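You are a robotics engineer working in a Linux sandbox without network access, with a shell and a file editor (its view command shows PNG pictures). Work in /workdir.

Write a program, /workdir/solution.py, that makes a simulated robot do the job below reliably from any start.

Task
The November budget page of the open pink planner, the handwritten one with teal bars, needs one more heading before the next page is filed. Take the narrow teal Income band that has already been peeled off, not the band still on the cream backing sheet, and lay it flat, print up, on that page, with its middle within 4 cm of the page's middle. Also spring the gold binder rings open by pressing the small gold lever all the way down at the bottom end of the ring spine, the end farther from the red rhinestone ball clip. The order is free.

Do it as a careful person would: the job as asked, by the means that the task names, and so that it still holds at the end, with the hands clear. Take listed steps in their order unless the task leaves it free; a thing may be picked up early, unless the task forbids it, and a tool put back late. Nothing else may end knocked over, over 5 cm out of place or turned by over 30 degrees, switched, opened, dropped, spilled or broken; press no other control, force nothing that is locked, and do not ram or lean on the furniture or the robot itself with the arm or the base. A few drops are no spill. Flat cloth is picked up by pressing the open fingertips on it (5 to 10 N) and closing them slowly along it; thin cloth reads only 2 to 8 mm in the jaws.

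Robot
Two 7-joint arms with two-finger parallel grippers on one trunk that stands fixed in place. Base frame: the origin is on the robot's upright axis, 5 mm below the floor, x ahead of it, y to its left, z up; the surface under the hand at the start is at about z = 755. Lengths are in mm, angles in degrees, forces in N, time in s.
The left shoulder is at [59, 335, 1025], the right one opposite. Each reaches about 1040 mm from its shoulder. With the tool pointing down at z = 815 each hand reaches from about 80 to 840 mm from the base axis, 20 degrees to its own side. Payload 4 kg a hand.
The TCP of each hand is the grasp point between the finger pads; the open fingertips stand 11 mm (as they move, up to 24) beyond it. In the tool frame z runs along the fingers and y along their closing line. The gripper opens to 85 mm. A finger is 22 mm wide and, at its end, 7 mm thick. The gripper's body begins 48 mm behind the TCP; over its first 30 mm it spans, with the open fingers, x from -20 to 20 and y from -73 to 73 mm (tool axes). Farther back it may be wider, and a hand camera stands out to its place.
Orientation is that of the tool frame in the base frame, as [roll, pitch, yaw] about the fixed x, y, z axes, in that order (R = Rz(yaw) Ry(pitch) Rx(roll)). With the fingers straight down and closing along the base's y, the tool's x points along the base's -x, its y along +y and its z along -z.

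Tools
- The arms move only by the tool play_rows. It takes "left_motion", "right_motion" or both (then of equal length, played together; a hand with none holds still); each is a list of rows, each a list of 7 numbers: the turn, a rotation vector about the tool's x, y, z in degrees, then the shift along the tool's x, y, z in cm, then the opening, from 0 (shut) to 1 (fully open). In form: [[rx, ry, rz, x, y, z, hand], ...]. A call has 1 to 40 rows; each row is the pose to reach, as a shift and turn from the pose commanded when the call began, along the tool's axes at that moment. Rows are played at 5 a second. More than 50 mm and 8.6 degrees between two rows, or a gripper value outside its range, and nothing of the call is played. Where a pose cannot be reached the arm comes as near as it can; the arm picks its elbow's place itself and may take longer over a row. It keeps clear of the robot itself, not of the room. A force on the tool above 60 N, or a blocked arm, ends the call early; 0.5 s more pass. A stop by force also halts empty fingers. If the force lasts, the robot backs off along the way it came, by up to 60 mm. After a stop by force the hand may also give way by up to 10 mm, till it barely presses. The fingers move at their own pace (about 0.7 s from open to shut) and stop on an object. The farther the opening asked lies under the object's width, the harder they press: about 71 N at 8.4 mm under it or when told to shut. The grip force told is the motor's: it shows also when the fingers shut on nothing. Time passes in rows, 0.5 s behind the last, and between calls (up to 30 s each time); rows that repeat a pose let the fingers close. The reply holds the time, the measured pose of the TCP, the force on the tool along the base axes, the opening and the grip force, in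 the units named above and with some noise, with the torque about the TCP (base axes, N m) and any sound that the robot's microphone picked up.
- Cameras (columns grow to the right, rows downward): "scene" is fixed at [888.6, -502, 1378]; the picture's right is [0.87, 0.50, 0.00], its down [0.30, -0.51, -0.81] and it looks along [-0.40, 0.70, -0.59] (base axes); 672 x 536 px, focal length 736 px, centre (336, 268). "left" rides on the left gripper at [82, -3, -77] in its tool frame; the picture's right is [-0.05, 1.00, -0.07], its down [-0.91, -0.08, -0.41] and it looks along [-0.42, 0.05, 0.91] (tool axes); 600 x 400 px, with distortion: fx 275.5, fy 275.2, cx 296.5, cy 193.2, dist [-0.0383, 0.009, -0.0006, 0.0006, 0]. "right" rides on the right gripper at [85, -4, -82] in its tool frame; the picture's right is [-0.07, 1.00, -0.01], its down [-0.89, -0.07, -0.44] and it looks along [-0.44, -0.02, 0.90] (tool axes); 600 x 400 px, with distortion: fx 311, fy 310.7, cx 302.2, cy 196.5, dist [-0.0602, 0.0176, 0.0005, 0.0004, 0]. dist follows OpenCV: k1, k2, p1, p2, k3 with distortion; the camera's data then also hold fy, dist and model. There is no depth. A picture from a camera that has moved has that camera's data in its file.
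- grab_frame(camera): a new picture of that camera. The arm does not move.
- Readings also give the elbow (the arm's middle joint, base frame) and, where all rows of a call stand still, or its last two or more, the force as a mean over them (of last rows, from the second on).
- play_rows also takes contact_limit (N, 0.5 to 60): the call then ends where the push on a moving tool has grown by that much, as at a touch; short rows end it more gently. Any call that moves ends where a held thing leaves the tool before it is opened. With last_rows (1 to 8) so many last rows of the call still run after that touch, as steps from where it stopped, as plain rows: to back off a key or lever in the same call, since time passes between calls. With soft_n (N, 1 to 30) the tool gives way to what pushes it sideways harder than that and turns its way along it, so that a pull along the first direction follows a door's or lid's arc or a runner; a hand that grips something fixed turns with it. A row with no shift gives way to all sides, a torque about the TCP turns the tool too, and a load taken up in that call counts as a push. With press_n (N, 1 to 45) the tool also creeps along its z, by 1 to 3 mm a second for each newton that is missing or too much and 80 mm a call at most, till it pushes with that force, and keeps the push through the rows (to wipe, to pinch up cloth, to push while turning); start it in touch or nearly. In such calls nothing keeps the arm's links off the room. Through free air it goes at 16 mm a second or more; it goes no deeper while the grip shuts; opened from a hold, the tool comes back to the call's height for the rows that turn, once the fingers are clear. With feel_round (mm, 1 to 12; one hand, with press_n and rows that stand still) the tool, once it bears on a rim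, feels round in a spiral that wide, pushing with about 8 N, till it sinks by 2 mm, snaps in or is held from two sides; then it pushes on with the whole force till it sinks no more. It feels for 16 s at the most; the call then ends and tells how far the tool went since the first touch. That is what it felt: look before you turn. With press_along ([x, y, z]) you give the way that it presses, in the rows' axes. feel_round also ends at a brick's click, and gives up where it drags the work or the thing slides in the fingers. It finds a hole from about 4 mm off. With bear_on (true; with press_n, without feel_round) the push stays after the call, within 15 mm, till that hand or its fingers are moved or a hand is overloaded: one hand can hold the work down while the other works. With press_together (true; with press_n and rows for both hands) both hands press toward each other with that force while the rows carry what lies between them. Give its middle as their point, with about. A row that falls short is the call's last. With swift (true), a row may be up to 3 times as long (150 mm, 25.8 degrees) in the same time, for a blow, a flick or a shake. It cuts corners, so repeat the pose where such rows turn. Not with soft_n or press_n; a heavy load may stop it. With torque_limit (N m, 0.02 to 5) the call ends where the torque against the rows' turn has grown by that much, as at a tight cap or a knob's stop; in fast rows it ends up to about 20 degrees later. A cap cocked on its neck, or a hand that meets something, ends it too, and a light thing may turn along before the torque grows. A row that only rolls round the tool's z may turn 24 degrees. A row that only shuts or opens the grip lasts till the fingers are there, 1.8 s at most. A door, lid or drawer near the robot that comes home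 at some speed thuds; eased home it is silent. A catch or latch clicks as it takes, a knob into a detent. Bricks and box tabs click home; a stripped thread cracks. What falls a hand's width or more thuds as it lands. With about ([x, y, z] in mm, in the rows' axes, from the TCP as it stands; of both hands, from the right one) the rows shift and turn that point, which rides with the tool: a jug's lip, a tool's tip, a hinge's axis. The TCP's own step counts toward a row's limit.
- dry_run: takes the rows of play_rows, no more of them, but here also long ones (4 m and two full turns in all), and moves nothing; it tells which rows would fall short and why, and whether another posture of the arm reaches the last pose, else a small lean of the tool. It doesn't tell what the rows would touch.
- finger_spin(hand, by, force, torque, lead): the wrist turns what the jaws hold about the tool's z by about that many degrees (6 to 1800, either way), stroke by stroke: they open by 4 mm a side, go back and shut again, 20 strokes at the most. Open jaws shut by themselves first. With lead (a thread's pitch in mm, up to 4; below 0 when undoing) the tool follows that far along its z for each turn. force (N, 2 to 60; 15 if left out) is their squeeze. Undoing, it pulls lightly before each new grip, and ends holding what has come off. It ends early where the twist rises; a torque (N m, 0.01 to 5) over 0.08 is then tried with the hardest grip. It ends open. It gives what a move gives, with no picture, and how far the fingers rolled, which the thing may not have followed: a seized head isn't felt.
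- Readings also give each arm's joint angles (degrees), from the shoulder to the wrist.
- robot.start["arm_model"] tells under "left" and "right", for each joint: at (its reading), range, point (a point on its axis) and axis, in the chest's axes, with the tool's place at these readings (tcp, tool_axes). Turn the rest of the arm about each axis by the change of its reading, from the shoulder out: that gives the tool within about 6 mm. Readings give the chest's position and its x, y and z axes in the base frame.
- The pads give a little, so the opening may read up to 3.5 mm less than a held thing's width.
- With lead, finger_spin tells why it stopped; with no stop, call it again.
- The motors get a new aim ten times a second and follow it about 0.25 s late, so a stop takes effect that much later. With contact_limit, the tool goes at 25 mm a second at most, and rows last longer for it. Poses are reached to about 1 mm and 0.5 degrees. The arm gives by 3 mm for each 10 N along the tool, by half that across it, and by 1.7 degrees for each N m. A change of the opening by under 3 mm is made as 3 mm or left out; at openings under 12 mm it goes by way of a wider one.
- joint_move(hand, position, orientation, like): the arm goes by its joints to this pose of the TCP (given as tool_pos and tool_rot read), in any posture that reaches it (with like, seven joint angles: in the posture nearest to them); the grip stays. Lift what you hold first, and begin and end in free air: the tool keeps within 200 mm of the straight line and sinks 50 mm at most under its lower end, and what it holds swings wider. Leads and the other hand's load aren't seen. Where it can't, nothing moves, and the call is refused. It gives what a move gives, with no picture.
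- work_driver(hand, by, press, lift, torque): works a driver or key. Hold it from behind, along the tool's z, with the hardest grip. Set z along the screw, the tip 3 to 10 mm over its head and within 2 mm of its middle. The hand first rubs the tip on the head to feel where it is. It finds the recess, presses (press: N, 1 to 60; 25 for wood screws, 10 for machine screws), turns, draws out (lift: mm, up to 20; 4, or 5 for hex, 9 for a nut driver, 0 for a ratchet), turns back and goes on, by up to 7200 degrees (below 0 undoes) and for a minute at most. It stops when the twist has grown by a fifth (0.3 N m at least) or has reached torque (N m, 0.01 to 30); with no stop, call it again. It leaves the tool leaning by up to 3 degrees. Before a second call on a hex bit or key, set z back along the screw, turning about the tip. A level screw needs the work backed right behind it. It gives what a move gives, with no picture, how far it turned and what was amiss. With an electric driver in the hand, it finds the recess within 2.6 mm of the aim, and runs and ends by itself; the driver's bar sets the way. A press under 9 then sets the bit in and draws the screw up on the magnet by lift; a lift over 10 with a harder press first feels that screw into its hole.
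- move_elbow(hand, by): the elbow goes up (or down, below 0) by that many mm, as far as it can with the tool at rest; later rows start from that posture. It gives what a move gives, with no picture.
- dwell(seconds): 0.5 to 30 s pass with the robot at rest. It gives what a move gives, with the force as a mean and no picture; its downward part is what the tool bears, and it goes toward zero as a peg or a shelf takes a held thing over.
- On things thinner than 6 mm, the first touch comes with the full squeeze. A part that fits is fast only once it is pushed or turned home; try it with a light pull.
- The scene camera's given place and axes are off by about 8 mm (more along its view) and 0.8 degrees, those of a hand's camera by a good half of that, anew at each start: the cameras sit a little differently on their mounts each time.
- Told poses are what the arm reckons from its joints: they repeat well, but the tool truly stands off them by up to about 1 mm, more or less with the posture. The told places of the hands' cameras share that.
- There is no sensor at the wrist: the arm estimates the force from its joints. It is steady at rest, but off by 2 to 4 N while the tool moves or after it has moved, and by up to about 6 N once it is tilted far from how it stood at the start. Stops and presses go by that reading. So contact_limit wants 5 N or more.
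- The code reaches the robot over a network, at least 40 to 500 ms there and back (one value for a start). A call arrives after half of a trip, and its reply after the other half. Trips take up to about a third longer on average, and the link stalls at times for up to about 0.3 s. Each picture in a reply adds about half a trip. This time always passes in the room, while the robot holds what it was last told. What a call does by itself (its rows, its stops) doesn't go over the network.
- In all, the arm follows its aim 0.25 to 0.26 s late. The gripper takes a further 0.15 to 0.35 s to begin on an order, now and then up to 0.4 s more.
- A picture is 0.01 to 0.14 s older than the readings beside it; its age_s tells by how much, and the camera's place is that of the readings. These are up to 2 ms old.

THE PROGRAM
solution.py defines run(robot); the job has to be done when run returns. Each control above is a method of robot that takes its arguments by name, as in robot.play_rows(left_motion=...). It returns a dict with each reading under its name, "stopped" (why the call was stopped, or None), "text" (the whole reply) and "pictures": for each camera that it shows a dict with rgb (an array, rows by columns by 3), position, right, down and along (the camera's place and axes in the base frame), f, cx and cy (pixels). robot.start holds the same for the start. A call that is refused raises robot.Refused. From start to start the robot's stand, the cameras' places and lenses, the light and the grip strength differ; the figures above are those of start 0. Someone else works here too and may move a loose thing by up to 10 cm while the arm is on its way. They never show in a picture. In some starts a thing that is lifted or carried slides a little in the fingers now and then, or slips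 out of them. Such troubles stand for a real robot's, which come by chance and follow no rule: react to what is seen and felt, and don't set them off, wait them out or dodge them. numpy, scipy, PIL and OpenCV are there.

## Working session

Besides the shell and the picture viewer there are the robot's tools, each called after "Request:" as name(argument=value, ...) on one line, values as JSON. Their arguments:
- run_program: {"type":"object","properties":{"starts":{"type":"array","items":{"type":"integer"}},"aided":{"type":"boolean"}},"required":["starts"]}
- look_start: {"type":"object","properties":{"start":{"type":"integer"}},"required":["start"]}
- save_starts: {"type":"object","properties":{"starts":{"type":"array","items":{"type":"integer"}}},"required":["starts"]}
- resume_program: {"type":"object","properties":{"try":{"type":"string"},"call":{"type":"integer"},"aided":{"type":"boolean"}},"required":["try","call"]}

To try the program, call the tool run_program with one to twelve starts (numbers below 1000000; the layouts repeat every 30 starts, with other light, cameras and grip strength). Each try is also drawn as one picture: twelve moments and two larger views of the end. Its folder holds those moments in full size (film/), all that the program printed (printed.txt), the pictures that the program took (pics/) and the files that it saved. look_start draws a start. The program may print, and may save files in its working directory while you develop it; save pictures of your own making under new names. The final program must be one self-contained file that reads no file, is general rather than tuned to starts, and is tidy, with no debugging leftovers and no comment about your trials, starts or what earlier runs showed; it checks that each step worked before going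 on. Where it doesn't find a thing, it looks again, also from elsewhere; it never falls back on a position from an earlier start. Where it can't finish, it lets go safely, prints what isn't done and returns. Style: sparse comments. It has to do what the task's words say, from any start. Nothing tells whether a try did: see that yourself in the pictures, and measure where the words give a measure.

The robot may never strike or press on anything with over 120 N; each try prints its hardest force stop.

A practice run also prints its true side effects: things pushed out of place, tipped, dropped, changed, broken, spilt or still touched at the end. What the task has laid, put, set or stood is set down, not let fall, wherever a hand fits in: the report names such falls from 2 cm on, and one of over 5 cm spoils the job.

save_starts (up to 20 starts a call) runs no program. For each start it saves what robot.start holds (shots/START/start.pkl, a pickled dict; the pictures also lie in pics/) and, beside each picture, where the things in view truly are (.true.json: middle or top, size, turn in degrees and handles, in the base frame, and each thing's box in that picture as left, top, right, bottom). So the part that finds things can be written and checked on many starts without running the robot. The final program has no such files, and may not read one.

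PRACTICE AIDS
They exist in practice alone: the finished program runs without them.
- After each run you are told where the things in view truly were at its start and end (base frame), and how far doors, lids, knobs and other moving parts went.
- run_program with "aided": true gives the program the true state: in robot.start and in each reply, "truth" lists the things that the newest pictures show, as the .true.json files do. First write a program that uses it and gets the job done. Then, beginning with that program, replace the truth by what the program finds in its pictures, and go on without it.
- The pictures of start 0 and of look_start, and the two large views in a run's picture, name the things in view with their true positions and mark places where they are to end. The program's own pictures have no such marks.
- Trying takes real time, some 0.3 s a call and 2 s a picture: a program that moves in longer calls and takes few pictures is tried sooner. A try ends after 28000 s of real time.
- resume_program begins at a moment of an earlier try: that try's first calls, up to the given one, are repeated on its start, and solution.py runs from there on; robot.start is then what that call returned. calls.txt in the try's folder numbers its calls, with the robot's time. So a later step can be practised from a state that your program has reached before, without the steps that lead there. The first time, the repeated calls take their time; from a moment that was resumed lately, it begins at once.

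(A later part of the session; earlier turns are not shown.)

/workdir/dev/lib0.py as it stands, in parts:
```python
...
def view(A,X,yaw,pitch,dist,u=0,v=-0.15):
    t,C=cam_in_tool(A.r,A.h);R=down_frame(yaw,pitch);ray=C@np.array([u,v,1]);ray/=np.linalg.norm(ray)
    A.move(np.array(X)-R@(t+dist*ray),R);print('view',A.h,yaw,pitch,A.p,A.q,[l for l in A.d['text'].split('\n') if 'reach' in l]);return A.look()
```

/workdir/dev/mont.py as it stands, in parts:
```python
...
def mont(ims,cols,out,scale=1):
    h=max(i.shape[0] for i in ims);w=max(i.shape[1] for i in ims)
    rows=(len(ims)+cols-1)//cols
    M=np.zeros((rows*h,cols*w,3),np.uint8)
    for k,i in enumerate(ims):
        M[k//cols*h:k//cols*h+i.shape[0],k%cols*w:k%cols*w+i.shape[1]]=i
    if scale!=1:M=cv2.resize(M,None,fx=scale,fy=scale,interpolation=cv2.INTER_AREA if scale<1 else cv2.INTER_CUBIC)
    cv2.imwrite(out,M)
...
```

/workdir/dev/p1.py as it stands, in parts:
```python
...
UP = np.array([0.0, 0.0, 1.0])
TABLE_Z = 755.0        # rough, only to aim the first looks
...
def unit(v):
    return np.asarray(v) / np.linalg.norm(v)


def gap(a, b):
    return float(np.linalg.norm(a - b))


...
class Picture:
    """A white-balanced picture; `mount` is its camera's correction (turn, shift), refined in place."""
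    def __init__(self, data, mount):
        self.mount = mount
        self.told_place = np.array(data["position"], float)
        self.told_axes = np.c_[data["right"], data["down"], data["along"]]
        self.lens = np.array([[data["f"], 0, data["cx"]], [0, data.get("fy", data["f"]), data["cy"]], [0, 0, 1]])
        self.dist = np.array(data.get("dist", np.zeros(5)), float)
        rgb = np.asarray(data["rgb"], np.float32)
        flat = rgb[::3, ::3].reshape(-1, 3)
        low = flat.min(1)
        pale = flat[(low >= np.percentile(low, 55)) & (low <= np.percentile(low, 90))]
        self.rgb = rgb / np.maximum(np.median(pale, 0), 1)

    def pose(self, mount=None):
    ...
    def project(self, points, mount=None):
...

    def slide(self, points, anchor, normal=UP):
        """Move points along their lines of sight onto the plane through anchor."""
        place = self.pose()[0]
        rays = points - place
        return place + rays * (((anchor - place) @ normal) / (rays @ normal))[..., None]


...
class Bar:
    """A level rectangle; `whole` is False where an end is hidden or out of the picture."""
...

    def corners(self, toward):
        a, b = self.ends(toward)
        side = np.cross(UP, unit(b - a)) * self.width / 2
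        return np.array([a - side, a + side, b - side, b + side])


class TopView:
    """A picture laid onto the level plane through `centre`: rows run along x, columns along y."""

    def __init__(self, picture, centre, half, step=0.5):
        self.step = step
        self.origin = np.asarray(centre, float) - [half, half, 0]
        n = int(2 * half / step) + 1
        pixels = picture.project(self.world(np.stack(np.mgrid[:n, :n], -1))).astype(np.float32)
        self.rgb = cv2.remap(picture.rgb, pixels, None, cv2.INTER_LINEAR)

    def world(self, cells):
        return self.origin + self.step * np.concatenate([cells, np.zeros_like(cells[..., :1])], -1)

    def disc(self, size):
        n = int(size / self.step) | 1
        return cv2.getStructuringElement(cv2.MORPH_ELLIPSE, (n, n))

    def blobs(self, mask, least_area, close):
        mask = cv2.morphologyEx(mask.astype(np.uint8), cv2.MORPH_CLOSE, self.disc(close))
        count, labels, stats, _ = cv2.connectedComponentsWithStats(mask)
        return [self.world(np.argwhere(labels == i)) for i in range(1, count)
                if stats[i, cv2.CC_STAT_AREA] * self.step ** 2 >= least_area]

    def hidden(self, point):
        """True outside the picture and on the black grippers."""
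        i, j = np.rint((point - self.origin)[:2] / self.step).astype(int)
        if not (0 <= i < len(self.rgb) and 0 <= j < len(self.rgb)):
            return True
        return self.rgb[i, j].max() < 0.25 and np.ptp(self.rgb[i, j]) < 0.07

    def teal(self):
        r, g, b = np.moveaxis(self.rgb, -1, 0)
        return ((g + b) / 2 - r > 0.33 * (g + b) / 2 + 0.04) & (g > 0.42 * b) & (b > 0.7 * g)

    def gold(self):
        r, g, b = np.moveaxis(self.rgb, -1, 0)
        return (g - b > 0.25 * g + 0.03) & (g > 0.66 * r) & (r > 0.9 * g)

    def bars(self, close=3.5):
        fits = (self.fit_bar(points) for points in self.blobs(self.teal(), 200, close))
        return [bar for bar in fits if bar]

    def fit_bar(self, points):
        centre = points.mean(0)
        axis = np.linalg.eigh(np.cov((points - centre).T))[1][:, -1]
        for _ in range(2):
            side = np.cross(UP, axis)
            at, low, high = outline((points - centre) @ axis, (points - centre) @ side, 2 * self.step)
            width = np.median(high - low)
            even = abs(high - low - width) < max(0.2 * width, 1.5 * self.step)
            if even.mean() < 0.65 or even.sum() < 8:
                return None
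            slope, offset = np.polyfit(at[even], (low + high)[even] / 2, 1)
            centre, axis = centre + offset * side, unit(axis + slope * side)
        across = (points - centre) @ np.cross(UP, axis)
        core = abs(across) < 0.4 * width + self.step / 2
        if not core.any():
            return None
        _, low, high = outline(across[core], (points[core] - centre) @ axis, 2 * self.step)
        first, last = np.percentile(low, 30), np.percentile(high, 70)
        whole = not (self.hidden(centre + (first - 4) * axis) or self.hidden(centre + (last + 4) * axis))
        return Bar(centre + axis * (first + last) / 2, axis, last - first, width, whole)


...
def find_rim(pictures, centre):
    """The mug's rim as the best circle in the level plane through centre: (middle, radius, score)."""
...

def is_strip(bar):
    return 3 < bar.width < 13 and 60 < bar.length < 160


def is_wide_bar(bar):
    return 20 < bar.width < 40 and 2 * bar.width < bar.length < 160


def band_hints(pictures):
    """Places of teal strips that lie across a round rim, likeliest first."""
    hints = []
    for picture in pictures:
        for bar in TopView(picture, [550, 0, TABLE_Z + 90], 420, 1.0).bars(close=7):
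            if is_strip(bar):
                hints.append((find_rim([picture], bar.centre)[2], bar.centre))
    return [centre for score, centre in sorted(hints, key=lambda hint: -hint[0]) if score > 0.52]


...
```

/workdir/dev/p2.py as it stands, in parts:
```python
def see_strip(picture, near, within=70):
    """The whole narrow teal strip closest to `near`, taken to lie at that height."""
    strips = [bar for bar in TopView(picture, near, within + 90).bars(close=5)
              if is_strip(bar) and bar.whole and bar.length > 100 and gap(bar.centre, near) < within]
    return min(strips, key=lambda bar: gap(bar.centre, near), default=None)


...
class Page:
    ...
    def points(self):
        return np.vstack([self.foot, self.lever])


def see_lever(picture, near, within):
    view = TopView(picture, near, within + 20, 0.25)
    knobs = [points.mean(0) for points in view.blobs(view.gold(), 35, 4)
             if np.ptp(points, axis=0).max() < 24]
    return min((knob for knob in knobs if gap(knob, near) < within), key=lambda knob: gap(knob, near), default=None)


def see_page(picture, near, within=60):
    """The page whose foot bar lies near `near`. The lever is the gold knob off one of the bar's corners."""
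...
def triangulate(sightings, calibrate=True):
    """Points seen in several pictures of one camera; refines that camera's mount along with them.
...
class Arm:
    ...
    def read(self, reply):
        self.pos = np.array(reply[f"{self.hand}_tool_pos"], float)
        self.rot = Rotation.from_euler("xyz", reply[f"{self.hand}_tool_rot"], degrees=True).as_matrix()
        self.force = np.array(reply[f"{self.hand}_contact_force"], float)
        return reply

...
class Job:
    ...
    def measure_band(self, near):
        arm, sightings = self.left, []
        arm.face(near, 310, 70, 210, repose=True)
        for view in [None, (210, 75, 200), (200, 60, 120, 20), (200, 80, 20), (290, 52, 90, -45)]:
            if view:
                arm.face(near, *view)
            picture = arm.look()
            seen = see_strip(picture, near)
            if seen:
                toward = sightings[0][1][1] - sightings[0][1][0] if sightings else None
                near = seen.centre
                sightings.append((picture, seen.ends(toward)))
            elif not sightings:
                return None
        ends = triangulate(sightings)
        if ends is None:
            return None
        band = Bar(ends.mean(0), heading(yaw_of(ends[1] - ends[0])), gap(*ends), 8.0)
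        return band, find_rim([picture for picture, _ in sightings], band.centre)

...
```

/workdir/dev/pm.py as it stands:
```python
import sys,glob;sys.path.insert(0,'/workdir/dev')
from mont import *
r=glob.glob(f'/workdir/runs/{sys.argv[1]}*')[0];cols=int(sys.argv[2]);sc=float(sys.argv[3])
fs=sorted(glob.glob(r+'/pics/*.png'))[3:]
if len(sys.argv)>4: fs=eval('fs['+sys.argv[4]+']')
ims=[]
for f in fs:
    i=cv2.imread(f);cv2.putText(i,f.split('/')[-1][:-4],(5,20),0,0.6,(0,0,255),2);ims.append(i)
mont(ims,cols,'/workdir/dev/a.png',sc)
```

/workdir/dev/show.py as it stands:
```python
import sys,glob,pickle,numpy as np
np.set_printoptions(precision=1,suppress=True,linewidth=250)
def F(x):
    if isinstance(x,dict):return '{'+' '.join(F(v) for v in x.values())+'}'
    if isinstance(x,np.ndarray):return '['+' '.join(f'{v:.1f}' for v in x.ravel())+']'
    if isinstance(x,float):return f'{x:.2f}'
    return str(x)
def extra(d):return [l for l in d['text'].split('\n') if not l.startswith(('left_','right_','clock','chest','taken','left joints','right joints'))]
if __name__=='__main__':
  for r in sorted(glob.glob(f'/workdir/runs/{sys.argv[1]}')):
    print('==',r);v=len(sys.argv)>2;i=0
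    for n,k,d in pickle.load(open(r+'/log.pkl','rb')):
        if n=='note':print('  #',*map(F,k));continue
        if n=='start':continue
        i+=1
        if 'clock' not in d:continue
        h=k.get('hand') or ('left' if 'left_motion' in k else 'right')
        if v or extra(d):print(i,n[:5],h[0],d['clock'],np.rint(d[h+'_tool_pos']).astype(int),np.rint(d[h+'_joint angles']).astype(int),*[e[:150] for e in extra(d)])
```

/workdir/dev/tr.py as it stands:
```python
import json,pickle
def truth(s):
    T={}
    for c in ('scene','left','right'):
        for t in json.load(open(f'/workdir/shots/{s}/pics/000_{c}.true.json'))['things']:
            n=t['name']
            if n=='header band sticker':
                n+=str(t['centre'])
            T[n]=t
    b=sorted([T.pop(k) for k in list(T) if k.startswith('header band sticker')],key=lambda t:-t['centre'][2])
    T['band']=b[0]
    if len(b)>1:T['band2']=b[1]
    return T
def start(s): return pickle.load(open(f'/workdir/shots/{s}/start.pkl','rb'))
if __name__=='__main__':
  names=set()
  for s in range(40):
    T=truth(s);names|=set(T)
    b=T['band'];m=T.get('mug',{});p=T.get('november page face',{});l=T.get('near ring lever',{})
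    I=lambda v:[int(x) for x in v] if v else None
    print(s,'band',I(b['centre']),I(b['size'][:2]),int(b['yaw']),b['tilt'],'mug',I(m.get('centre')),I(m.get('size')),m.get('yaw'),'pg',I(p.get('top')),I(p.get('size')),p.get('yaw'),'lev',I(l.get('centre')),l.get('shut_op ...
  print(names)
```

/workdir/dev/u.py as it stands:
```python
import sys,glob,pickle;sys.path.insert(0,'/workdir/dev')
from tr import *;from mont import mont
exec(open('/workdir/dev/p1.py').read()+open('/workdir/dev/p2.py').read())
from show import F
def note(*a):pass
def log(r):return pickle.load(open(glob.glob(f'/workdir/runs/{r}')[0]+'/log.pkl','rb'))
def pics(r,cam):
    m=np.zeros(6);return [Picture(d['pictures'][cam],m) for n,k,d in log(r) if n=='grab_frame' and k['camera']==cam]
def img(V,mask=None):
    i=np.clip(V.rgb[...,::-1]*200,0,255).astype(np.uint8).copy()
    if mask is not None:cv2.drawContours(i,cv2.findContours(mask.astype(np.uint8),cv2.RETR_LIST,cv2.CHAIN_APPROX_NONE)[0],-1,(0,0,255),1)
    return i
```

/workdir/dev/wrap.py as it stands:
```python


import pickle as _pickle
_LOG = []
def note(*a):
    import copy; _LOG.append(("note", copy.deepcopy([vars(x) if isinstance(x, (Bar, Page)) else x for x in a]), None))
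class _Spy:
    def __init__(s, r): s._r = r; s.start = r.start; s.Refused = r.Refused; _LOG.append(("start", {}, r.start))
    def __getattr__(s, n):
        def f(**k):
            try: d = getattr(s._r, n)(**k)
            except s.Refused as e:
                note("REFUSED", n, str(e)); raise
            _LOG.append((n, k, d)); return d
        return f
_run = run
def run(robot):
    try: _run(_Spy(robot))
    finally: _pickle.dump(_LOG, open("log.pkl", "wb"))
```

View /workdir/dev/a.png

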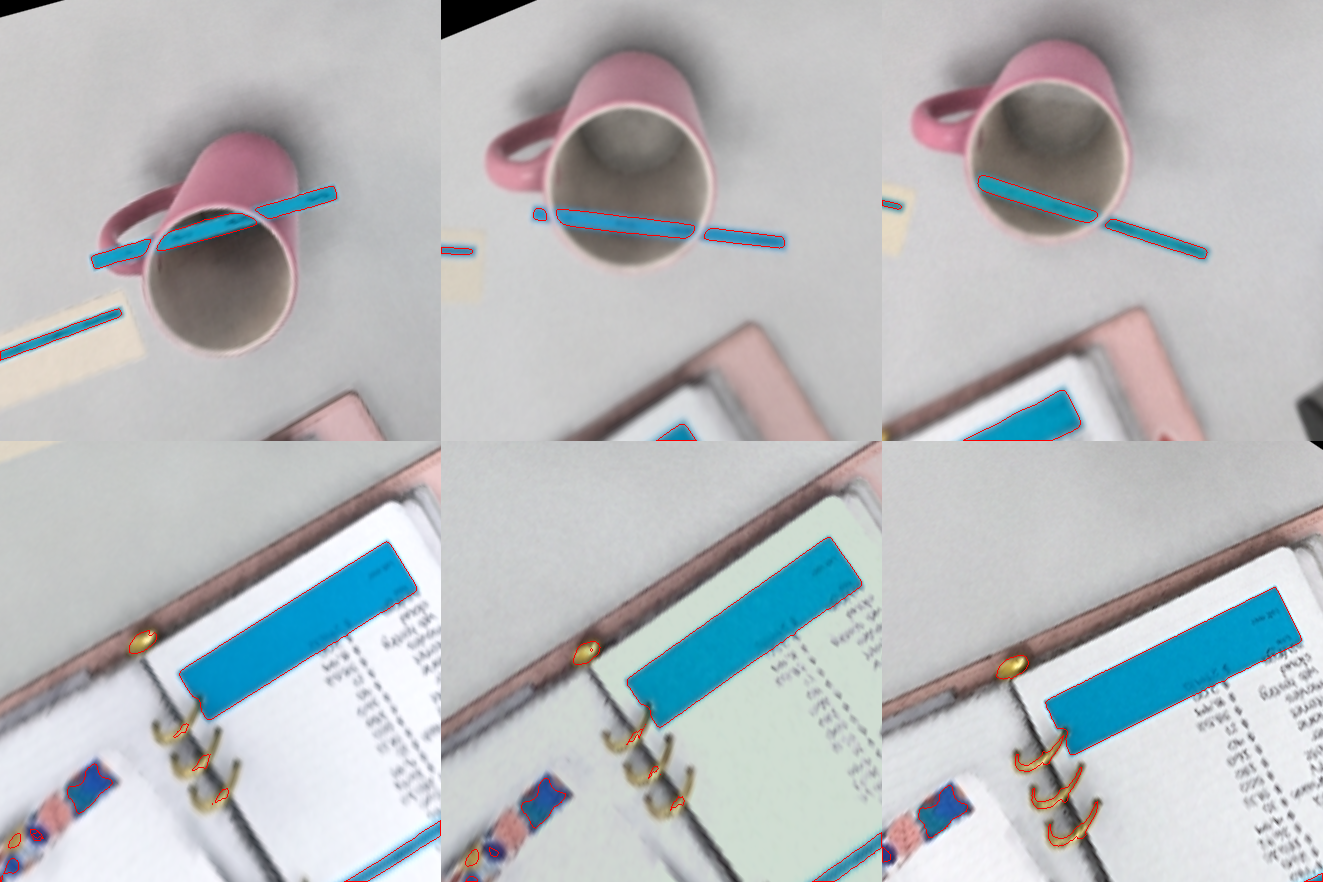

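```bash
cd /workdir; python3 - <<'E'
s=open('dev/p1.py').read()
s=s.replace('''        self.rgb = rgb / np.maximum(np.median(pale, 0), 1)
''','''        white = np.maximum(np.median(pale, 0), 1)
        self.rgb = np.minimum(rgb / white, 255 / white.max())
''')
s=s.replace('''    def bars(self, close=3.5):
        fits = (self.fit_bar(points) for points in self.blobs(self.teal(), 200, close))
''','''    def bars(self):
        fits = (self.fit_bar(points) for points in self.blobs(self.teal(), 100, 3.5))
''')
s=s.replace('''    def slide(self''','''    def colours(self, points):
        """The colours at a grid of points; black outside the picture."""
        return cv2.remap(self.rgb, self.project(points).astype(np.float32), None, cv2.INTER_LINEAR)

    def hides(self, point):
        """True outside the picture and on the black grippers."""
        colour = self.colours(point[None, None])
        return colour.max() < 0.22 and np.ptp(colour) < 0.06

    def slide(self''')
s=s.replace('''        pixels = picture.project(self.world(np.stack(np.mgrid[:n, :n], -1))).astype(np.float32)
        self.rgb = cv2.remap(picture.rgb, pixels, None, cv2.INTER_LINEAR)
''','''        self.rgb = picture.colours(self.world(np.stack(np.mgrid[:n, :n], -1)))
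''').replace("        self.step = step\n","        self.picture, self.step = picture, step\n")
a=s.index("    def hidden(self");b=s.index("    def teal(self")
s=s[:a]+s[b:]
s=s.replace("whole = not (self.hidden(centre + (first - 4) * axis) or self.hidden(centre + (last + 4) * axis))","whole = not any(self.picture.hides(centre + at * axis) for at in (first - 4, last + 4))")
a=s.index("def is_strip");b=s.index("def is_wide_bar")
s=s[:a]+'''def trace_strip(picture, seed):
    """Follow a piece of narrow teal strip to both its ends, across glints and print."""
    along, across = np.arange(-150, 150.1, 0.5), np.arange(-9, 9.1, 0.5)
    centre, axis = seed.centre, seed.axis
    for _ in range(3):
        side = np.cross(UP, axis)
        r, g, b = np.moveaxis(picture.colours(centre + along[:, None, None] * axis + across[:, None] * side), -1, 0)
        teal = (g + b) / 2 - r
        contrast = teal[:, abs(across) < 2.6].mean(1) - np.maximum(teal[:, abs(across) > 7].min(1), 0)
        level = np.median(contrast[abs(along) < seed.length / 2])
        on = np.flatnonzero(contrast > max(0.45 * level, 0.05))
        runs = np.split(on, np.flatnonzero(np.diff(along[on]) > 10) + 1)
        run = next((run for run in runs if len(run) > 40 and along[run[0]] < 0 < along[run[-1]]), None)
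        if run is None:
            return None
        peak = teal[run].max(1, keepdims=True)
        inside = np.clip((teal[run] / peak - 0.3) / 0.4, 0, 1)
        widths = inside.sum(1) * 0.5
        even = abs(widths - np.median(widths)) <= np.percentile(abs(widths - np.median(widths)), 80)
        slope, offset = np.polyfit(along[run][even], (inside @ across / inside.sum(1))[even], 1)
        first, last = along[run[[0, -1]]]
        axis = unit(axis + slope * side)
        centre = centre + offset * side + axis * (first + last) / 2
    whole = not any(picture.hides(centre + way * ((last - first) / 2 + 4) * axis) for way in (-1, 1))
    return Bar(centre, axis, last - first + 0.5, float(np.median(widths)), whole)


def find_strips(view):
    strips = []
    for seed in sorted(view.bars(), key=lambda bar: -bar.length):
        strip = trace_strip(view.picture, seed) if seed.width < 13 and seed.length > 25 else None
        if strip and strip.width < 13 and 60 < strip.length < 165:
            if all(gap(strip.centre, other.centre) > 5 for other in strips):
                strips.append(strip)
    return strips


'''+s[b:]
s=s.replace('''    hints = []
    for picture in pictures:
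        for bar in TopView(picture, [550, 0, TABLE_Z + 90], 420, 1.0).bars(close=7):
            if is_strip(bar):
                hints.append((find_rim([picture], bar.centre)[2], bar.centre))
''','''    hints = [(find_rim([picture], strip.centre)[2], strip.centre) for picture in pictures
             for strip in find_strips(TopView(picture, [550, 0, TABLE_Z + 90], 420, 1.0))]
''')
a=s.index("\n    def corners");b=s.index("\n\nclass TopView")
s=s[:a]+s[b:]
open('dev/p1.py','w').write(s)
s=open('dev/p2.py').read()
s=s.replace('''TopView(picture, near, within + 90).bars(close=5)
              if is_strip(bar) and bar.whole''','''find_strips(TopView(picture, near, within + 70))
              if bar.whole''')
open('dev/p2.py','w').write(s)
E
cat > dev/t3.py <<'E'
from u import *
for s in (2,20,23):
    P=pics(f'007_start{s}','left')[0];c=np.array(truth(s)['band']['centre']);V=TopView(P,c,110)
    print(c,[F(vars(b)) for b in find_strips(V)])
o=[]
for s in range(40):
    d=start(s);T=truth(s);P=[Picture(p,np.zeros(6)) for p in d['pictures'].values()]
    o.append([int(gap(c,np.array(T['band']['centre']))) for c in band_hints(P)][:2])
print(o)
E
python3 dev/t3.py; python3 dev/pm.py 007_start20 4 0.75 :8
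```

```text
[388.  19. 854.] ['{[449.1 -72.8 854.0] [-0.3 0.9 0.0] 90.50 4.87 True}', '{[391.5 15.7 854.0] [-0.3 1.0 0.0] 127.00 7.17 True}']
[522.  55. 839.] ['{[525.9 53.9 839.0] [0.1 1.0 0.0] 127.50 7.33 True}']
[514. -19. 859.] ['{[512.8 -23.9 859.0] [0.3 1.0 0.0] 120.50 6.44 True}']
[[7, 6], [14, 13], [15, 9], [7], [18, 26], [20, 10], [14, 7], [5, 32], [4, 5], [32, 23], [13, 20], [6, 14], [4, 12], [12, 5], [10, 9], [10, 22], [7, 19], [7, 6], [1, 8], [6, 14], [8, 8], [70, 3], [38, 22], [16, 15], [8, 21], [27, 18], [6, 21], [19, 30], [13, 8], [7, 17], [8, 6], [14, 16], [15, 18], [14, 4], [15, 39], [11, 12], [25, 15], [19, 7], [1, 23], [18, 29]]
```

View /workdir/dev/a.png

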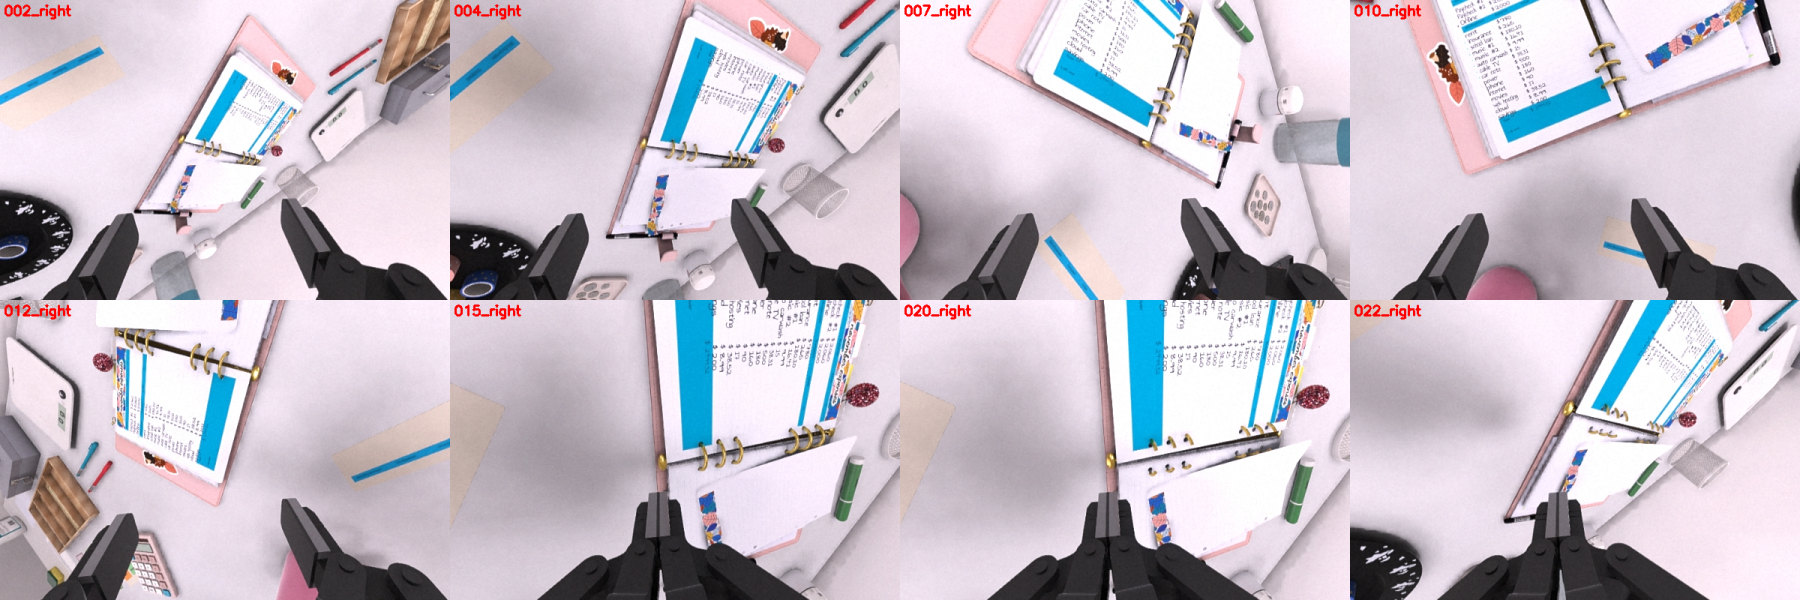

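```bash
cd /workdir; cat > dev/t3.py <<'E'
from u import *
ims=[]
for s in (2,20,23):
    c=np.array(truth(s)['near ring lever']['centre'])
    for P in pics(f'007_start{s}','right'):
        V=TopView(P,c+[15,15,3],35,0.25);ims.append(img(V,V.gold()))
    P=pics(f'007_start{s}','right')[4]
    print([F(vars(b)) for b in TopView(P,c+[0,70,3],220).bars()],[see_page(P,c+[0,70,3],130) is not None for P in pics(f'007_start{s}','right')])
mont(ims,8,'/workdir/dev/a.png',0.8)
E
python3 dev/t3.py
```

```text
['{[536.3 -133.6 765.0] [-0.3 0.9 0.0] 87.83 6.32 False}', '{[652.6 1.4 765.0] [-0.5 0.8 0.0] 126.05 29.84 True}', '{[758.0 68.0 765.0] [-0.5 0.8 0.0] 124.52 6.94 True}'] [True, True, True, True, False, False, False, False]
['{[604.0 -102.3 760.0] [0.0 1.0 0.0] 76.63 6.04 False}', '{[742.6 31.1 760.0] [-0.6 0.8 0.0] 125.49 29.70 True}', '{[843.7 102.1 760.0] [-0.6 0.8 0.0] 123.27 6.91 True}'] [True, True, True, True, False, False, False, False]
['{[553.4 -178.7 771.0] [0.3 1.0 0.0] 61.64 6.44 False}', '{[713.0 -79.4 771.0] [-0.4 0.9 0.0] 128.57 30.41 True}', '{[826.0 -23.4 771.0] [-0.5 0.9 0.0] 126.34 7.15 True}'] [True, True, True, True, False, False, False, False]
```

View /workdir/dev/a.png

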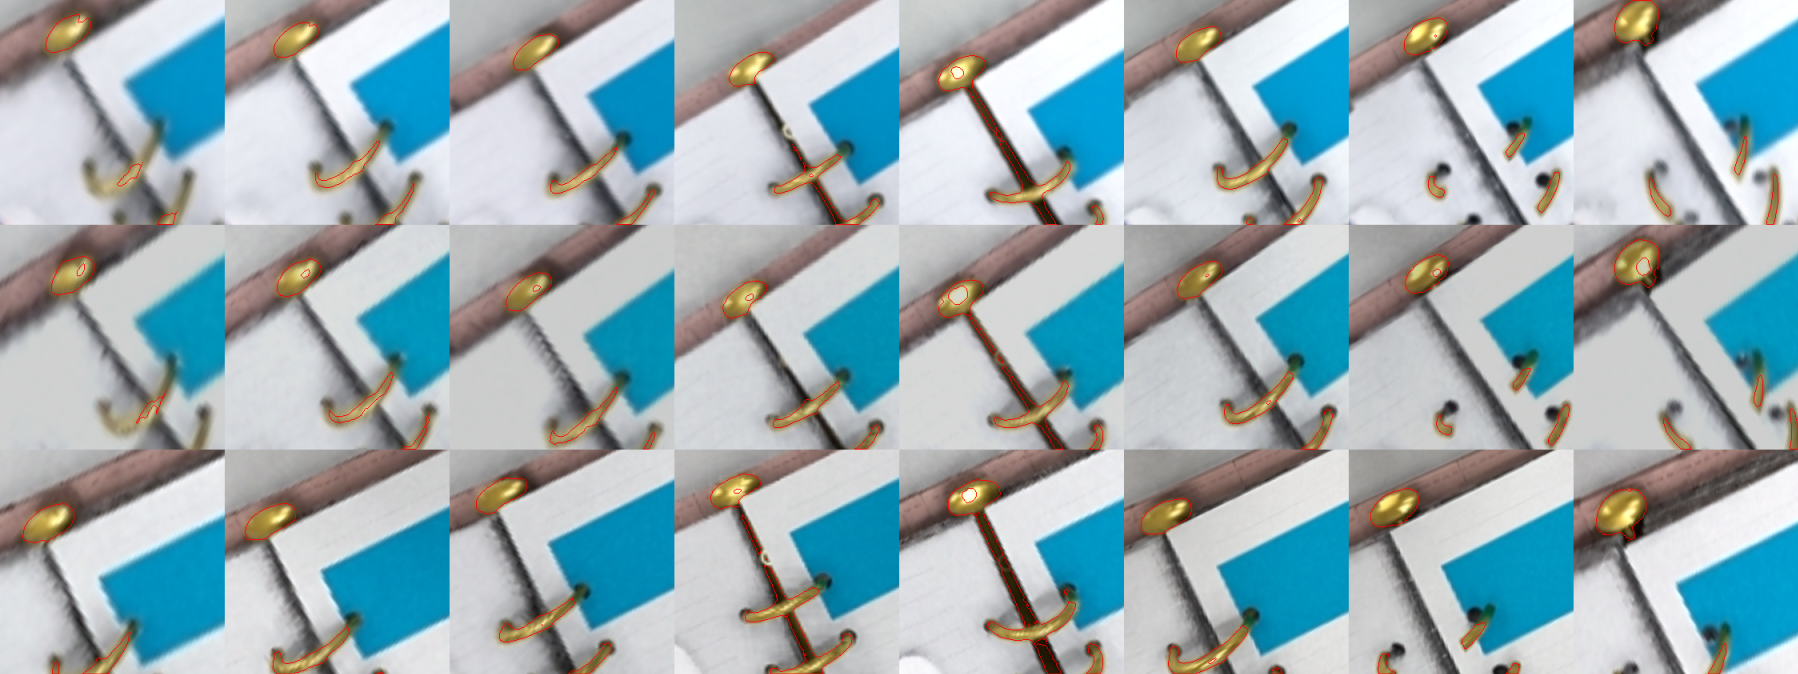

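```bash
cd /workdir; python3 - <<'E'
s=open('dev/p1.py').read()
s=s.replace('''    def blobs(self, mask, least_area, close):
        mask = cv2.morphologyEx(mask.astype(np.uint8), cv2.MORPH_CLOSE, self.disc(close))
''','''    def blobs(self, mask, least_area, holes, threads=0.0):
        """The points of each patch, with holes and threads up to those sizes taken out."""
        mask = cv2.morphologyEx(mask.astype(np.uint8), cv2.MORPH_CLOSE, self.disc(holes))
        mask = cv2.morphologyEx(mask, cv2.MORPH_OPEN, self.disc(threads))
''')
s=s.replace("return (g - b > 0.25 * g + 0.03) & (g > 0.66 * r) & (r > 0.9 * g)","return (g - b > 0.15 * g + 0.06) & (g > 0.66 * r) & (r > 0.9 * g)")
open('dev/p1.py','w').write(s)
s=open('dev/p2.py').read()
s=s.replace("view.blobs(view.gold(), 35, 4)","view.blobs(view.gold(), 35, 7, 4.5)")
s=s.replace("seen = see_strip(picture, near)\n","seen = see_strip(picture, near, 60 if sightings else 130)\n")
open('dev/p2.py','w').write(s)
E
cat > dev/t3.py <<'E'
from u import *
for s in (2,20,23):
    c=np.array(truth(s)['near ring lever']['centre'])
    S=[(P,see_page(P,c+[0,70,3],130).points()) for P in pics(f'007_start{s}','right')[:5]]
    print(F(triangulate(S)-c),S[0][0].mount)
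E
python3 dev/t3.py; cat dev/p1.py dev/p2.py dev/wrap.py > solution.py
```

```text
[22.8 26.7 3.9 -43.7 132.9 3.4 -0.3 -0.0 -1.2] [-0.2  0.1 -0.1  2.   2.3  0.2]
[21.9 28.1 7.0 -49.4 130.4 5.6 0.3 0.5 1.9] [-0.1 -0.1 -0.   1.   2.6  0.2]
[24.9 22.9 6.4 -31.3 136.1 5.5 -1.0 -1.3 1.6] [-0.  -0.  -0.2  0.6 -5.9 -1.1]
```

Request:
run_program(starts=[2,20,23], aided=true)

```text
start 2: the program ran to its end; ended at 83 s after 51 calls; force stops 0; side effects: none; picture: runs/008_start2/film.png
truly, at the start (base frame, mm): header band sticker middle [388.0, 19.0, 854.0], turned -74.0 degrees; november page face top [712.0, 47.0, 767.0], turned -60.0 degrees; near ring lever middle [659.0, -80.0, 762.0], turned to 0.0 degrees (shut 0.0, open 27.0); equals key middle [554.0, 270.0, 766.0], slid to -0.0 (shut 0.0, open 2.0); plus key middle [575.0, 267.0, 766.0], slid to -0.0 (shut 0.0, open 2.0); point key middle [557.0, 293.0, 766.0], slid to -0.0 (shut 0.0, open 2.0); minus key middle [597.0, 265.0, 766.0], slid to -0.0 (shut 0.0, open 2.0); three key middle [578.0, 291.0, 766.0], slid to -0.0 (shut 0.0, open 2.0); times key middle [618.0, 262.0, 766.0], slid to -0.0 (shut 0.0, open 2.0); six key middle [599.0, 288.0, 766.0], slid to -0.0 (shut 0.0, open 2.0); double zero key middle [560.0, 317.0, 766.0], slid to -0.0 (shut 0.0, open 2.0); two key middle [581.0, 314.0, 766.0], slid to -0.0 (shut 0.0, open 2.0); nine key middle [621.0, 286.0, 766.0], slid to -0.0 (shut 0.0, open 2.0); divide key middle [639.0, 260.0, 766.0], slid to -0.0 (shut 0.0, open 2.0); five key middle [602.0, 311.0, 766.0], slid to -0.0 (shut 0.0, open 2.0); zero key middle [563.0, 340.0, 766.0], slid to -0.0 (shut 0.0, open 2.0)
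truly, at the end (base frame, mm): header band sticker middle [710.0, 46.0, 767.0], turned -63.0 degrees; november page face top [712.0, 47.0, 767.0], turned -60.0 degrees; near ring lever middle [658.0, -80.0, 758.0], turned to 27.0 degrees (shut 0.0, open 27.0); november budget page edge middle [693.0, 70.0, 766.0], turned to 0.0 degrees (shut -50.0, open 50.0); october budget page edge middle [693.0, 70.0, 766.0], turned to -0.1 degrees (shut -50.0, open 50.0); mug middle [413.0, 4.0, 802.0], turned -91.0 degrees; filed pages middle [711.0, 50.0, 760.0], turned to -0.2 degrees (shut 0.0, open 178.0); planner front cover middle [697.0, 76.0, 753.0], turned to -0.0 degrees (shut 90.0, open 0.0); header backing sheet middle [531.0, -117.0, 751.0], turned -70.0 degrees; times key middle [618.0, 262.0, 766.0], slid to -0.0 (shut 0.0, open 2.0); minus key middle [597.0, 265.0, 766.0], slid to -0.0 (shut 0.0, open 2.0); divide key middle [639.0, 260.0, 766.0], slid to -0.0 (shut 0.0, open 2.0); plus key middle [575.0, 267.0, 766.0], slid to -0.0 (shut 0.0, open 2.0); november budget page middle [733.0, 7.0, 767.0], turned to -0.4 degrees (shut 0.0, open 180.0); header band sticker middle [521.0, -120.0, 752.0], turned -70.0 degrees; equals key middle [554.0, 270.0, 766.0], slid to -0.0 (shut 0.0, open 2.0)
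truly, parts that move: near ring lever turns from 0 (shut) to 27 (open) degrees: 0 at the start, 0 to 27 on the way, 27 at the end; equals key slides from 0 (shut) to 2 (open) mm: -0 at the start, -0 to -0 on the way, -0 at the end; plus key slides from 0 (shut) to 2 (open) mm: -0 at the start, -0 to -0 on the way, -0 at the end; point key slides from 0 (shut) to 2 (open) mm: -0 at the start, -0 to -0 on the way, -0 at the end; minus key slides from 0 (shut) to 2 (open) mm: -0 at the start, -0 to -0 on the way, -0 at the end; three key slides from 0 (shut) to 2 (open) mm: -0 at the start, -0 to -0 on the way, -0 at the end; times key slides from 0 (shut) to 2 (open) mm: -0 at the start, -0 to -0 on the way, -0 at the end; six key slides from 0 (shut) to 2 (open) mm: -0 at the start, -0 to -0 on the way, -0 at the end

start 20: the program ran to its end; ended at 103 s after 51 calls; force stops 0; side effects: none; picture: runs/008_start20/film.png
truly, at the start (base frame, mm): header band sticker middle [522.0, 55.0, 839.0], turned -96.0 degrees; november page face top [799.0, 81.0, 762.0], turned -57.0 degrees; near ring lever middle [753.0, -48.0, 757.0], turned to 0.0 degrees (shut 0.0, open 27.0); equals key middle [531.0, 372.0, 761.0], slid to -0.0 (shut 0.0, open 2.0); plus key middle [551.0, 364.0, 761.0], slid to -0.0 (shut 0.0, open 2.0); minus key middle [571.0, 356.0, 761.0], slid to -0.0 (shut 0.0, open 2.0); times key middle [591.0, 349.0, 761.0], slid to -0.0 (shut 0.0, open 2.0); point key middle [539.0, 393.0, 761.0], slid to -0.0 (shut 0.0, open 2.0); three key middle [559.0, 386.0, 761.0], slid to -0.0 (shut 0.0, open 2.0); divide key middle [611.0, 341.0, 761.0], slid to -0.0 (shut 0.0, open 2.0); six key middle [579.0, 378.0, 761.0],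 slid to -0.0 (shut 0.0, open 2.0); nine key middle [600.0, 371.0, 761.0], slid to -0.0 (shut 0.0, open 2.0); percent key middle [620.0, 363.0, 761.0], slid to -0.0 (shut 0.0, open 2.0); double zero key middle [548.0, 415.0, 761.0], slid to -0.0 (shut 0.0, open 2.0); two key middle [568.0, 408.0, 761.0], slid to -0.0 (shut 0.0, open 2.0); five key middle [588.0, 400.0, 761.0], slid to -0.0 (shut 0.0, open 2.0)
truly, at the end (base frame, mm): header band sticker middle [796.0, 81.0, 762.0], turned -59.0 degrees; november page face top [799.0, 81.0, 762.0], turned -57.0 degrees; near ring lever middle [753.0, -48.0, 753.0], turned to 27.0 degrees (shut 0.0, open 27.0); november budget page edge middle [779.0, 104.0, 761.0], turned to 0.0 degrees (shut -50.0, open 50.0); october budget page edge middle [780.0, 104.0, 761.0], turned to -0.1 degrees (shut -50.0, open 50.0); mug middle [508.0, 16.0, 793.0], turned -89.0 degrees; filed pages middle [798.0, 85.0, 755.0], turned to -0.2 degrees (shut 0.0, open 178.0); planner front cover middle [783.0, 110.0, 748.0], turned to -0.0 degrees (shut 90.0, open 0.0); november budget page middle [822.0, 42.0, 762.0], turned to -0.4 degrees (shut 0.0, open 180.0); oak leaf sticker middle [756.0, 170.0, 750.0], turned -57.0 degrees; binder rings middle [836.0, 25.0, 761.0], turned to 30.0 degrees (shut 0.0, open 30.0); planner spine middle [844.0, 15.0, 750.0], turned to -0.0 degrees (shut 0.0, open 90.0); header backing sheet middle [603.0, -125.0, 746.0], turned -92.0 degrees; ring halves middle [852.0, 1.0, 761.0], turned to 30.0 degrees (shut 0.0, open 30.0); header band sticker middle [593.0, -124.0, 747.0], turned -92.0 degrees; leaf sticker strip middle [825.0, -72.0, 763.0], turned -47.0 degrees
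truly, parts that move: near ring lever turns from 0 (shut) to 27 (open) degrees: 0 at the start, 0 to 27 on the way, 27 at the end; equals key slides from 0 (shut) to 2 (open) mm: -0 at the start, -0 to -0 on the way, -0 at the end; plus key slides from 0 (shut) to 2 (open) mm: -0 at the start, -0 to -0 on the way, -0 at the end; minus key slides from 0 (shut) to 2 (open) mm: -0 at the start, -0 to -0 on the way, -0 at the end; times key slides from 0 (shut) to 2 (open) mm: -0 at the start, -0 to -0 on the way, -0 at the end; point key slides from 0 (shut) to 2 (open) mm: -0 at the start, -0 to -0 on the way, -0 at the end; three key slides from 0 (shut) to 2 (open) mm: -0 at the start, -0 to -0 on the way, -0 at the end; divide key slides from 0 (shut) to 2 (open) mm: -0 at the start, -0 to -0 on the way, -0 at the end

start 23: the program ran to its end; ended at 106 s after 51 calls; force stops 0; side effects: none; picture: runs/008_start23/film.png
truly, at the start (base frame, mm): header band sticker middle [514.0, -19.0, 859.0], turned -108.0 degrees; november page face top [784.0, -46.0, 772.0], turned -66.0 degrees; near ring lever middle [719.0, -166.0, 768.0], turned to 0.0 degrees (shut 0.0, open 27.0); mug middle [482.0, -61.0, 808.0], turned -97.0 degrees; header band sticker middle [546.0, -209.0, 758.0], turned -104.0 degrees; header backing sheet middle [556.0, -212.0, 757.0], turned -104.0 degrees; washi tape roll middle [590.0, -395.0, 767.0], turned -82.0 degrees; equals key middle [594.0, 178.0, 772.0], slid to -0.0 (shut 0.0, open 2.0); washi tape roll middle [584.0, -445.0, 766.0], turned -32.0 degrees; point key middle [594.0, 202.0, 772.0], slid to -0.0 (shut 0.0, open 2.0); patterned tray middle [614.0, -423.0, 763.0], turned -51.0 degrees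; plus key middle [616.0, 178.0, 772.0], slid to -0.0 (shut 0.0, open 2.0); double zero key middle [594.0, 225.0, 772.0], slid to -0.0 (shut 0.0, open 2.0); three key middle [616.0, 202.0, 772.0], slid to -0.0 (shut 0.0, open 2.0); washi tape roll middle [647.0, -406.0, 766.0], turned 68.0 degrees; minus key middle [637.0, 178.0, 772.0], slid to -0.0 (shut 0.0, open 2.0)
truly, at the end (base frame, mm): header band sticker middle [781.0, -47.0, 773.0], turned -68.0 degrees; november page face top [784.0, -46.0, 772.0], turned -66.0 degrees; near ring lever middle [718.0, -167.0, 764.0], turned to 27.0 degrees (shut 0.0, open 27.0); november budget page edge middle [767.0, -21.0, 772.0], turned to 0.0 degrees (shut -50.0, open 50.0); october budget page edge middle [767.0, -20.0, 771.0], turned to -0.1 degrees (shut -50.0, open 50.0); mug middle [485.0, -73.0, 808.0], turned -101.0 degrees; filed pages middle [783.0, -42.0, 766.0], turned to -0.2 degrees (shut 0.0, open 178.0); planner front cover middle [772.0, -15.0, 759.0], turned to -0.0 degrees (shut 90.0, open 0.0); divide key middle [680.0, 178.0, 772.0], slid to -0.0 (shut 0.0, open 2.0); november budget page middle [801.0, -88.0, 772.0], turned to -0.4 degrees (shut 0.0, open 180.0); times key middle [659.0, 178.0, 772.0], slid to -0.0 (shut 0.0, open 2.0); oak leaf sticker middle [754.0, 48.0, 761.0], turned -66.0 degrees; percent key middle [680.0, 201.0, 772.0], slid to -0.0 (shut 0.0, open 2.0); minus key middle [637.0, 178.0, 772.0], slid to -0.0 (shut 0.0, open 2.0); nine key middle [659.0, 202.0, 772.0], slid to -0.0 (shut 0.0, open 2.0); binder rings middle [812.0, -107.0, 771.0], turned to 30.0 degrees (shut 0.0, open 30.0)
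truly, parts that move: near ring lever turns from 0 (shut) to 27 (open) degrees: 0 at the start, 0 to 27 on the way, 27 at the end; equals key slides from 0 (shut) to 2 (open) mm: -0 at the start, -0 to -0 on the way, -0 at the end; point key slides from 0 (shut) to 2 (open) mm: -0 at the start, -0 to -0 on the way, -0 at the end; plus key slides from 0 (shut) to 2 (open) mm: -0 at the start, -0 to -0 on the way, -0 at the end; double zero key slides from 0 (shut) to 2 (open) mm: -0 at the start, -0 to -0 on the way, -0 at the end; three key slides from 0 (shut) to 2 (open) mm: -0 at the start, -0 to -0 on the way, -0 at the end; minus key slides from 0 (shut) to 2 (open) mm: -0 at the start, -0 to -0 on the way, -0 at the end; november budget page edge turns from -50 (shut) to 50 (open) degrees: 0 at the start, 0 to 0.1 on the way, 0 at the end
```

```bash
cd /workdir; python3 dev/show.py '008_start2' v | tail -32; python3 dev/show.py '008_start2?'
```

```text
14 play_ r 22.7 [648 -86 782] [  5  55 -29  81  35  38  76] heard: click stopped in row 19 (right hand): the force on the tool changed by as much as was asked; the commanded pose now lies on the row's line, as far along as 
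  # press [-1.4 -0.5 0.3] [-3.5 -1.5 1.2] True
15 play_ r 24.2 [638 -94 840] [  3  49 -32  81  32  44  78]
17 play_ r 26.3 [ 618 -103  861] [ 19  35  -4 109  62   1  70]
19 play_ r 28.0 [ 618 -102 1004] [ -9  28 -44  98  43  31  96]
20 play_ r 31.2 [ 521 -330 1026] [-25  11 -30 103   9  47  52]
21 joint l 34.8 [ 339   56 1057] [ 21  -1 -22 109  -1  52 122]
23 play_ l 36.5 [401  46 969] [ 27  14 -15 108   4  43 111]
25 play_ l 40.4 [330  65 934] [ 94   6  40 136  40  18 -37]
27 play_ l 43.5 [347  26 956] [ 79  16  40 111 -14  47 -59]
29 play_ l 47.8 [389 152 999] [ 10  11  14 118 -46  64 119]
  # tri [0.1 0.0 0.0 2.9 -2.6 4.2] [405.3 -41.6 853.3 370.7 78.5 853.4] [0.4 0.3 0.6 0.1 0.4]
  # band [388.0 18.5 853.4] 106.10 124.95 [414.0 20.5 853.4] 38.00 0.93 32.87 15.87
31 joint r 55.6 [342  -9 965] [ 60  39 -40 144 102  92 -80]
32 play_ r 57.3 [315  46 905] [  88   66  -13  131  100  105 -104]
34 play_ r 58.7 [316  46 854] [  92   73   -7  127   99  100 -109]
  # check {[388.2 18.3 853.4] [-0.3 1.0 0.0] 124.50 7.10 True}
36 play_ r 61.5 [364  60 855] [  87   72   -2  126  107   98 -106]
38 play_ r 63.5 [364  60 855] [  87   72   -2  126  107   98 -107]
39 play_ r 64.9 [363  60 896] [  87   65   -3  129  107   97 -102]
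  # held None
41 play_ l 67.2 [602 192 954] [  4  30  16 105 -70  53 117]
42 play_ r 70.0 [576  18 895] [ 40  33   7 107 134  -3 -48]
  # page again None
44 play_ r 72.4 [676  79 810] [ 40  52  11  84 131  -8 -48]
45 play_ r 77.4 [677  79 788] [ 38  55   7  85 130  -4 -46] stopped in row 22 (right hand): the force on the tool changed by as much as was asked; the commanded pose now lies on the row's line, as far along as 
  # down [0.5 -0.7 11.7] [-1.2 0.4 1.7]
47 play_ r 78.2 [677  79 790] [ 40  54  10  84 130  -6 -47]
48 play_ r 80.0 [677  79 791] [ 40  54  10  84 130  -6 -47]
49 play_ r 81.8 [656  66 795] [ 37  52   5  90 129  -2 -44]
50 play_ r 83.3 [574  16 896] [ 40  32   8 108 127  -3 -41]
  # laid {[710.5 45.4 766.3] [-0.5 0.9 0.0] 125.00 6.72 True}
== /workdir/runs/008_start20
  # tri [-0.1 -0.2 -0.1 1.1 2.5 0.1] [775.0 -19.8 763.9 703.6 82.5 762.3 753.4 -47.5 758.7] [0.3 0.3 0.3 0.5 0.3]
  # page [775.0 -19.8 763.9 703.6 82.5 762.3 753.4 -47.5 758.7] [799.7 81.0 763.1]
  # lever check [752.9 -47.8 758.7]
14 play_ r 29.0 [743 -54 777] [ 19  63  -4  53   0  49 105] heard: click stopped in row 20 (right hand): the force on the tool changed by as much as was asked; the commanded pose now lies on the row's line, as far along as 
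  # press [-2.2 -0.5 -1.3] [-2.5 -1.5 0.6] True
  # tri [0.2 0.3 0.1 0.6 -1.9 4.5] [515.3 -7.6 839.4 529.6 116.9 840.1] [0.6 0.2 0.3 0.1 0.2]
  # band [522.4 54.6 839.8] 83.42 125.30 [502.4 40.6 839.8] 43.00 0.92 35.85 16
  # check {[522.4 54.9 839.8] [0.1 1.0 0.0] 124.50 7.28 True}
  # held None
  # page again None
45 play_ r 94.3 [764 113 784] [ 46  68  35  60 113 -30 -45] stopped in row 22 (right hand): the force on the tool changed by as much as was asked; the commanded pose now lies on the row's line, as far along as 
  # down [-0.0 0.3 11.9] [0.8 0.0 0.0]
  # laid {[797.0 80.3 763.1] [-0.5 0.9 0.0] 124.50 6.63 True}
== /workdir/runs/008_start23
  # tri [0.1 0.1 -0.2 0.2 -5.4 -1.4] [744.0 -143.1 774.4 687.8 -29.8 773.2 718.1 -167.3 769.6] [0.4 0.4 0.4 0.7 0.5]
  # page [744.0 -143.1 774.4 687.8 -29.8 773.2 718.1 -167.3 769.6] [783.9 -45.6 773.8]
  # lever check [718.5 -167.9 769.6]
14 play_ r 28.8 [ 708 -173  787] [-10  64 -48  72  52  51  72] heard: click stopped in row 16 (right hand): the force on the tool changed by as much as was asked; the commanded pose now lies on the row's line, as far along as 
  # press [-1.1 -1.1 -2.1] [-0.8 -0.4 2.0] True
  # tri [0.2 0.0 0.0 3.8 2.6 -2.2] [494.6 -77.3 857.9 532.3 38.9 857.3] [0.3 0.3 0.4 0.2 0.3]
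  # band [513.5 -19.2 857.6] 72.01 122.23 [484.5 -42.2 857.6] 43.00 0.93 48.95 16
  # check {[513.2 -19.2 857.6] [0.3 1.0 0.0] 122.50 6.78 True}
  # held None
  # page again None
45 play_ r 96.6 [754 -11 794] [ 34  57  18  79 115 -15 -33] stopped in row 19 (right hand): the force on the tool changed by as much as was asked; the commanded pose now lies on the row's line, as far along as 
  # down [-0.2 -0.9 11.0] [1.9 -3.0 1.7]
  # laid {[779.0 -45.9 773.8] [-0.4 0.9 0.0] 121.50 6.08 True}
```

```bash
cd /workdir; cat > dev/t4.py <<'E'
from u import *
for r in sys.argv[1:]:
    last=None;i=0
    for n,k,d in log(r):
        if n in('note','start'):continue
        i+=1
        m=[t for t in d.get('truth',[]) if t['name']=='mug']
        if m and m[0]['centre']!=last:
            last=m[0]['centre'];print(r,i,n,last,m[0]['size'],d.get('right_tool_pos'),d.get('right_contact_force'),d.get('right_joint angles'))
E
python3 dev/t4.py 008_start20 008_start23; python3 dev/pm.py 008_start23 4 0.75 12:
```

```text
008_start20 1 play_rows [504.0, 22.0, 793.0] [122.0, 82.0, 93.0] [644.4, -49.6, 966.0] [-1.0, -0.9, -0.8] [9.7, 33.7, -24.1, 86.5, 22.3, 33.7, 116.4]
008_start20 42 play_rows [508.0, 16.0, 793.0] [122.0, 82.0, 93.0] [665.5, 44.8, 892.5] [1.9, -0.2, -1.5] [49.7, 44.8, 32.5, 88.8, 112.6, -25.0, -31.5]
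008_start23 1 play_rows [482.0, -61.0, 808.0] [125.0, 84.0, 101.0] [628.1, -105.3, 972.2] [0.1, -0.7, -1.3] [-10.2, 36.4, -51.8, 93.0, 51.5, 41.3, 88.8]
008_start23 42 play_rows [485.0, -73.0, 808.0] [125.0, 84.0, 101.0] [647.5, -62.0, 903.7] [-1.4, -2.8, -0.3] [34.5, 34.6, 16.5, 102.1, 117.8, -12.6, -29.7]
```

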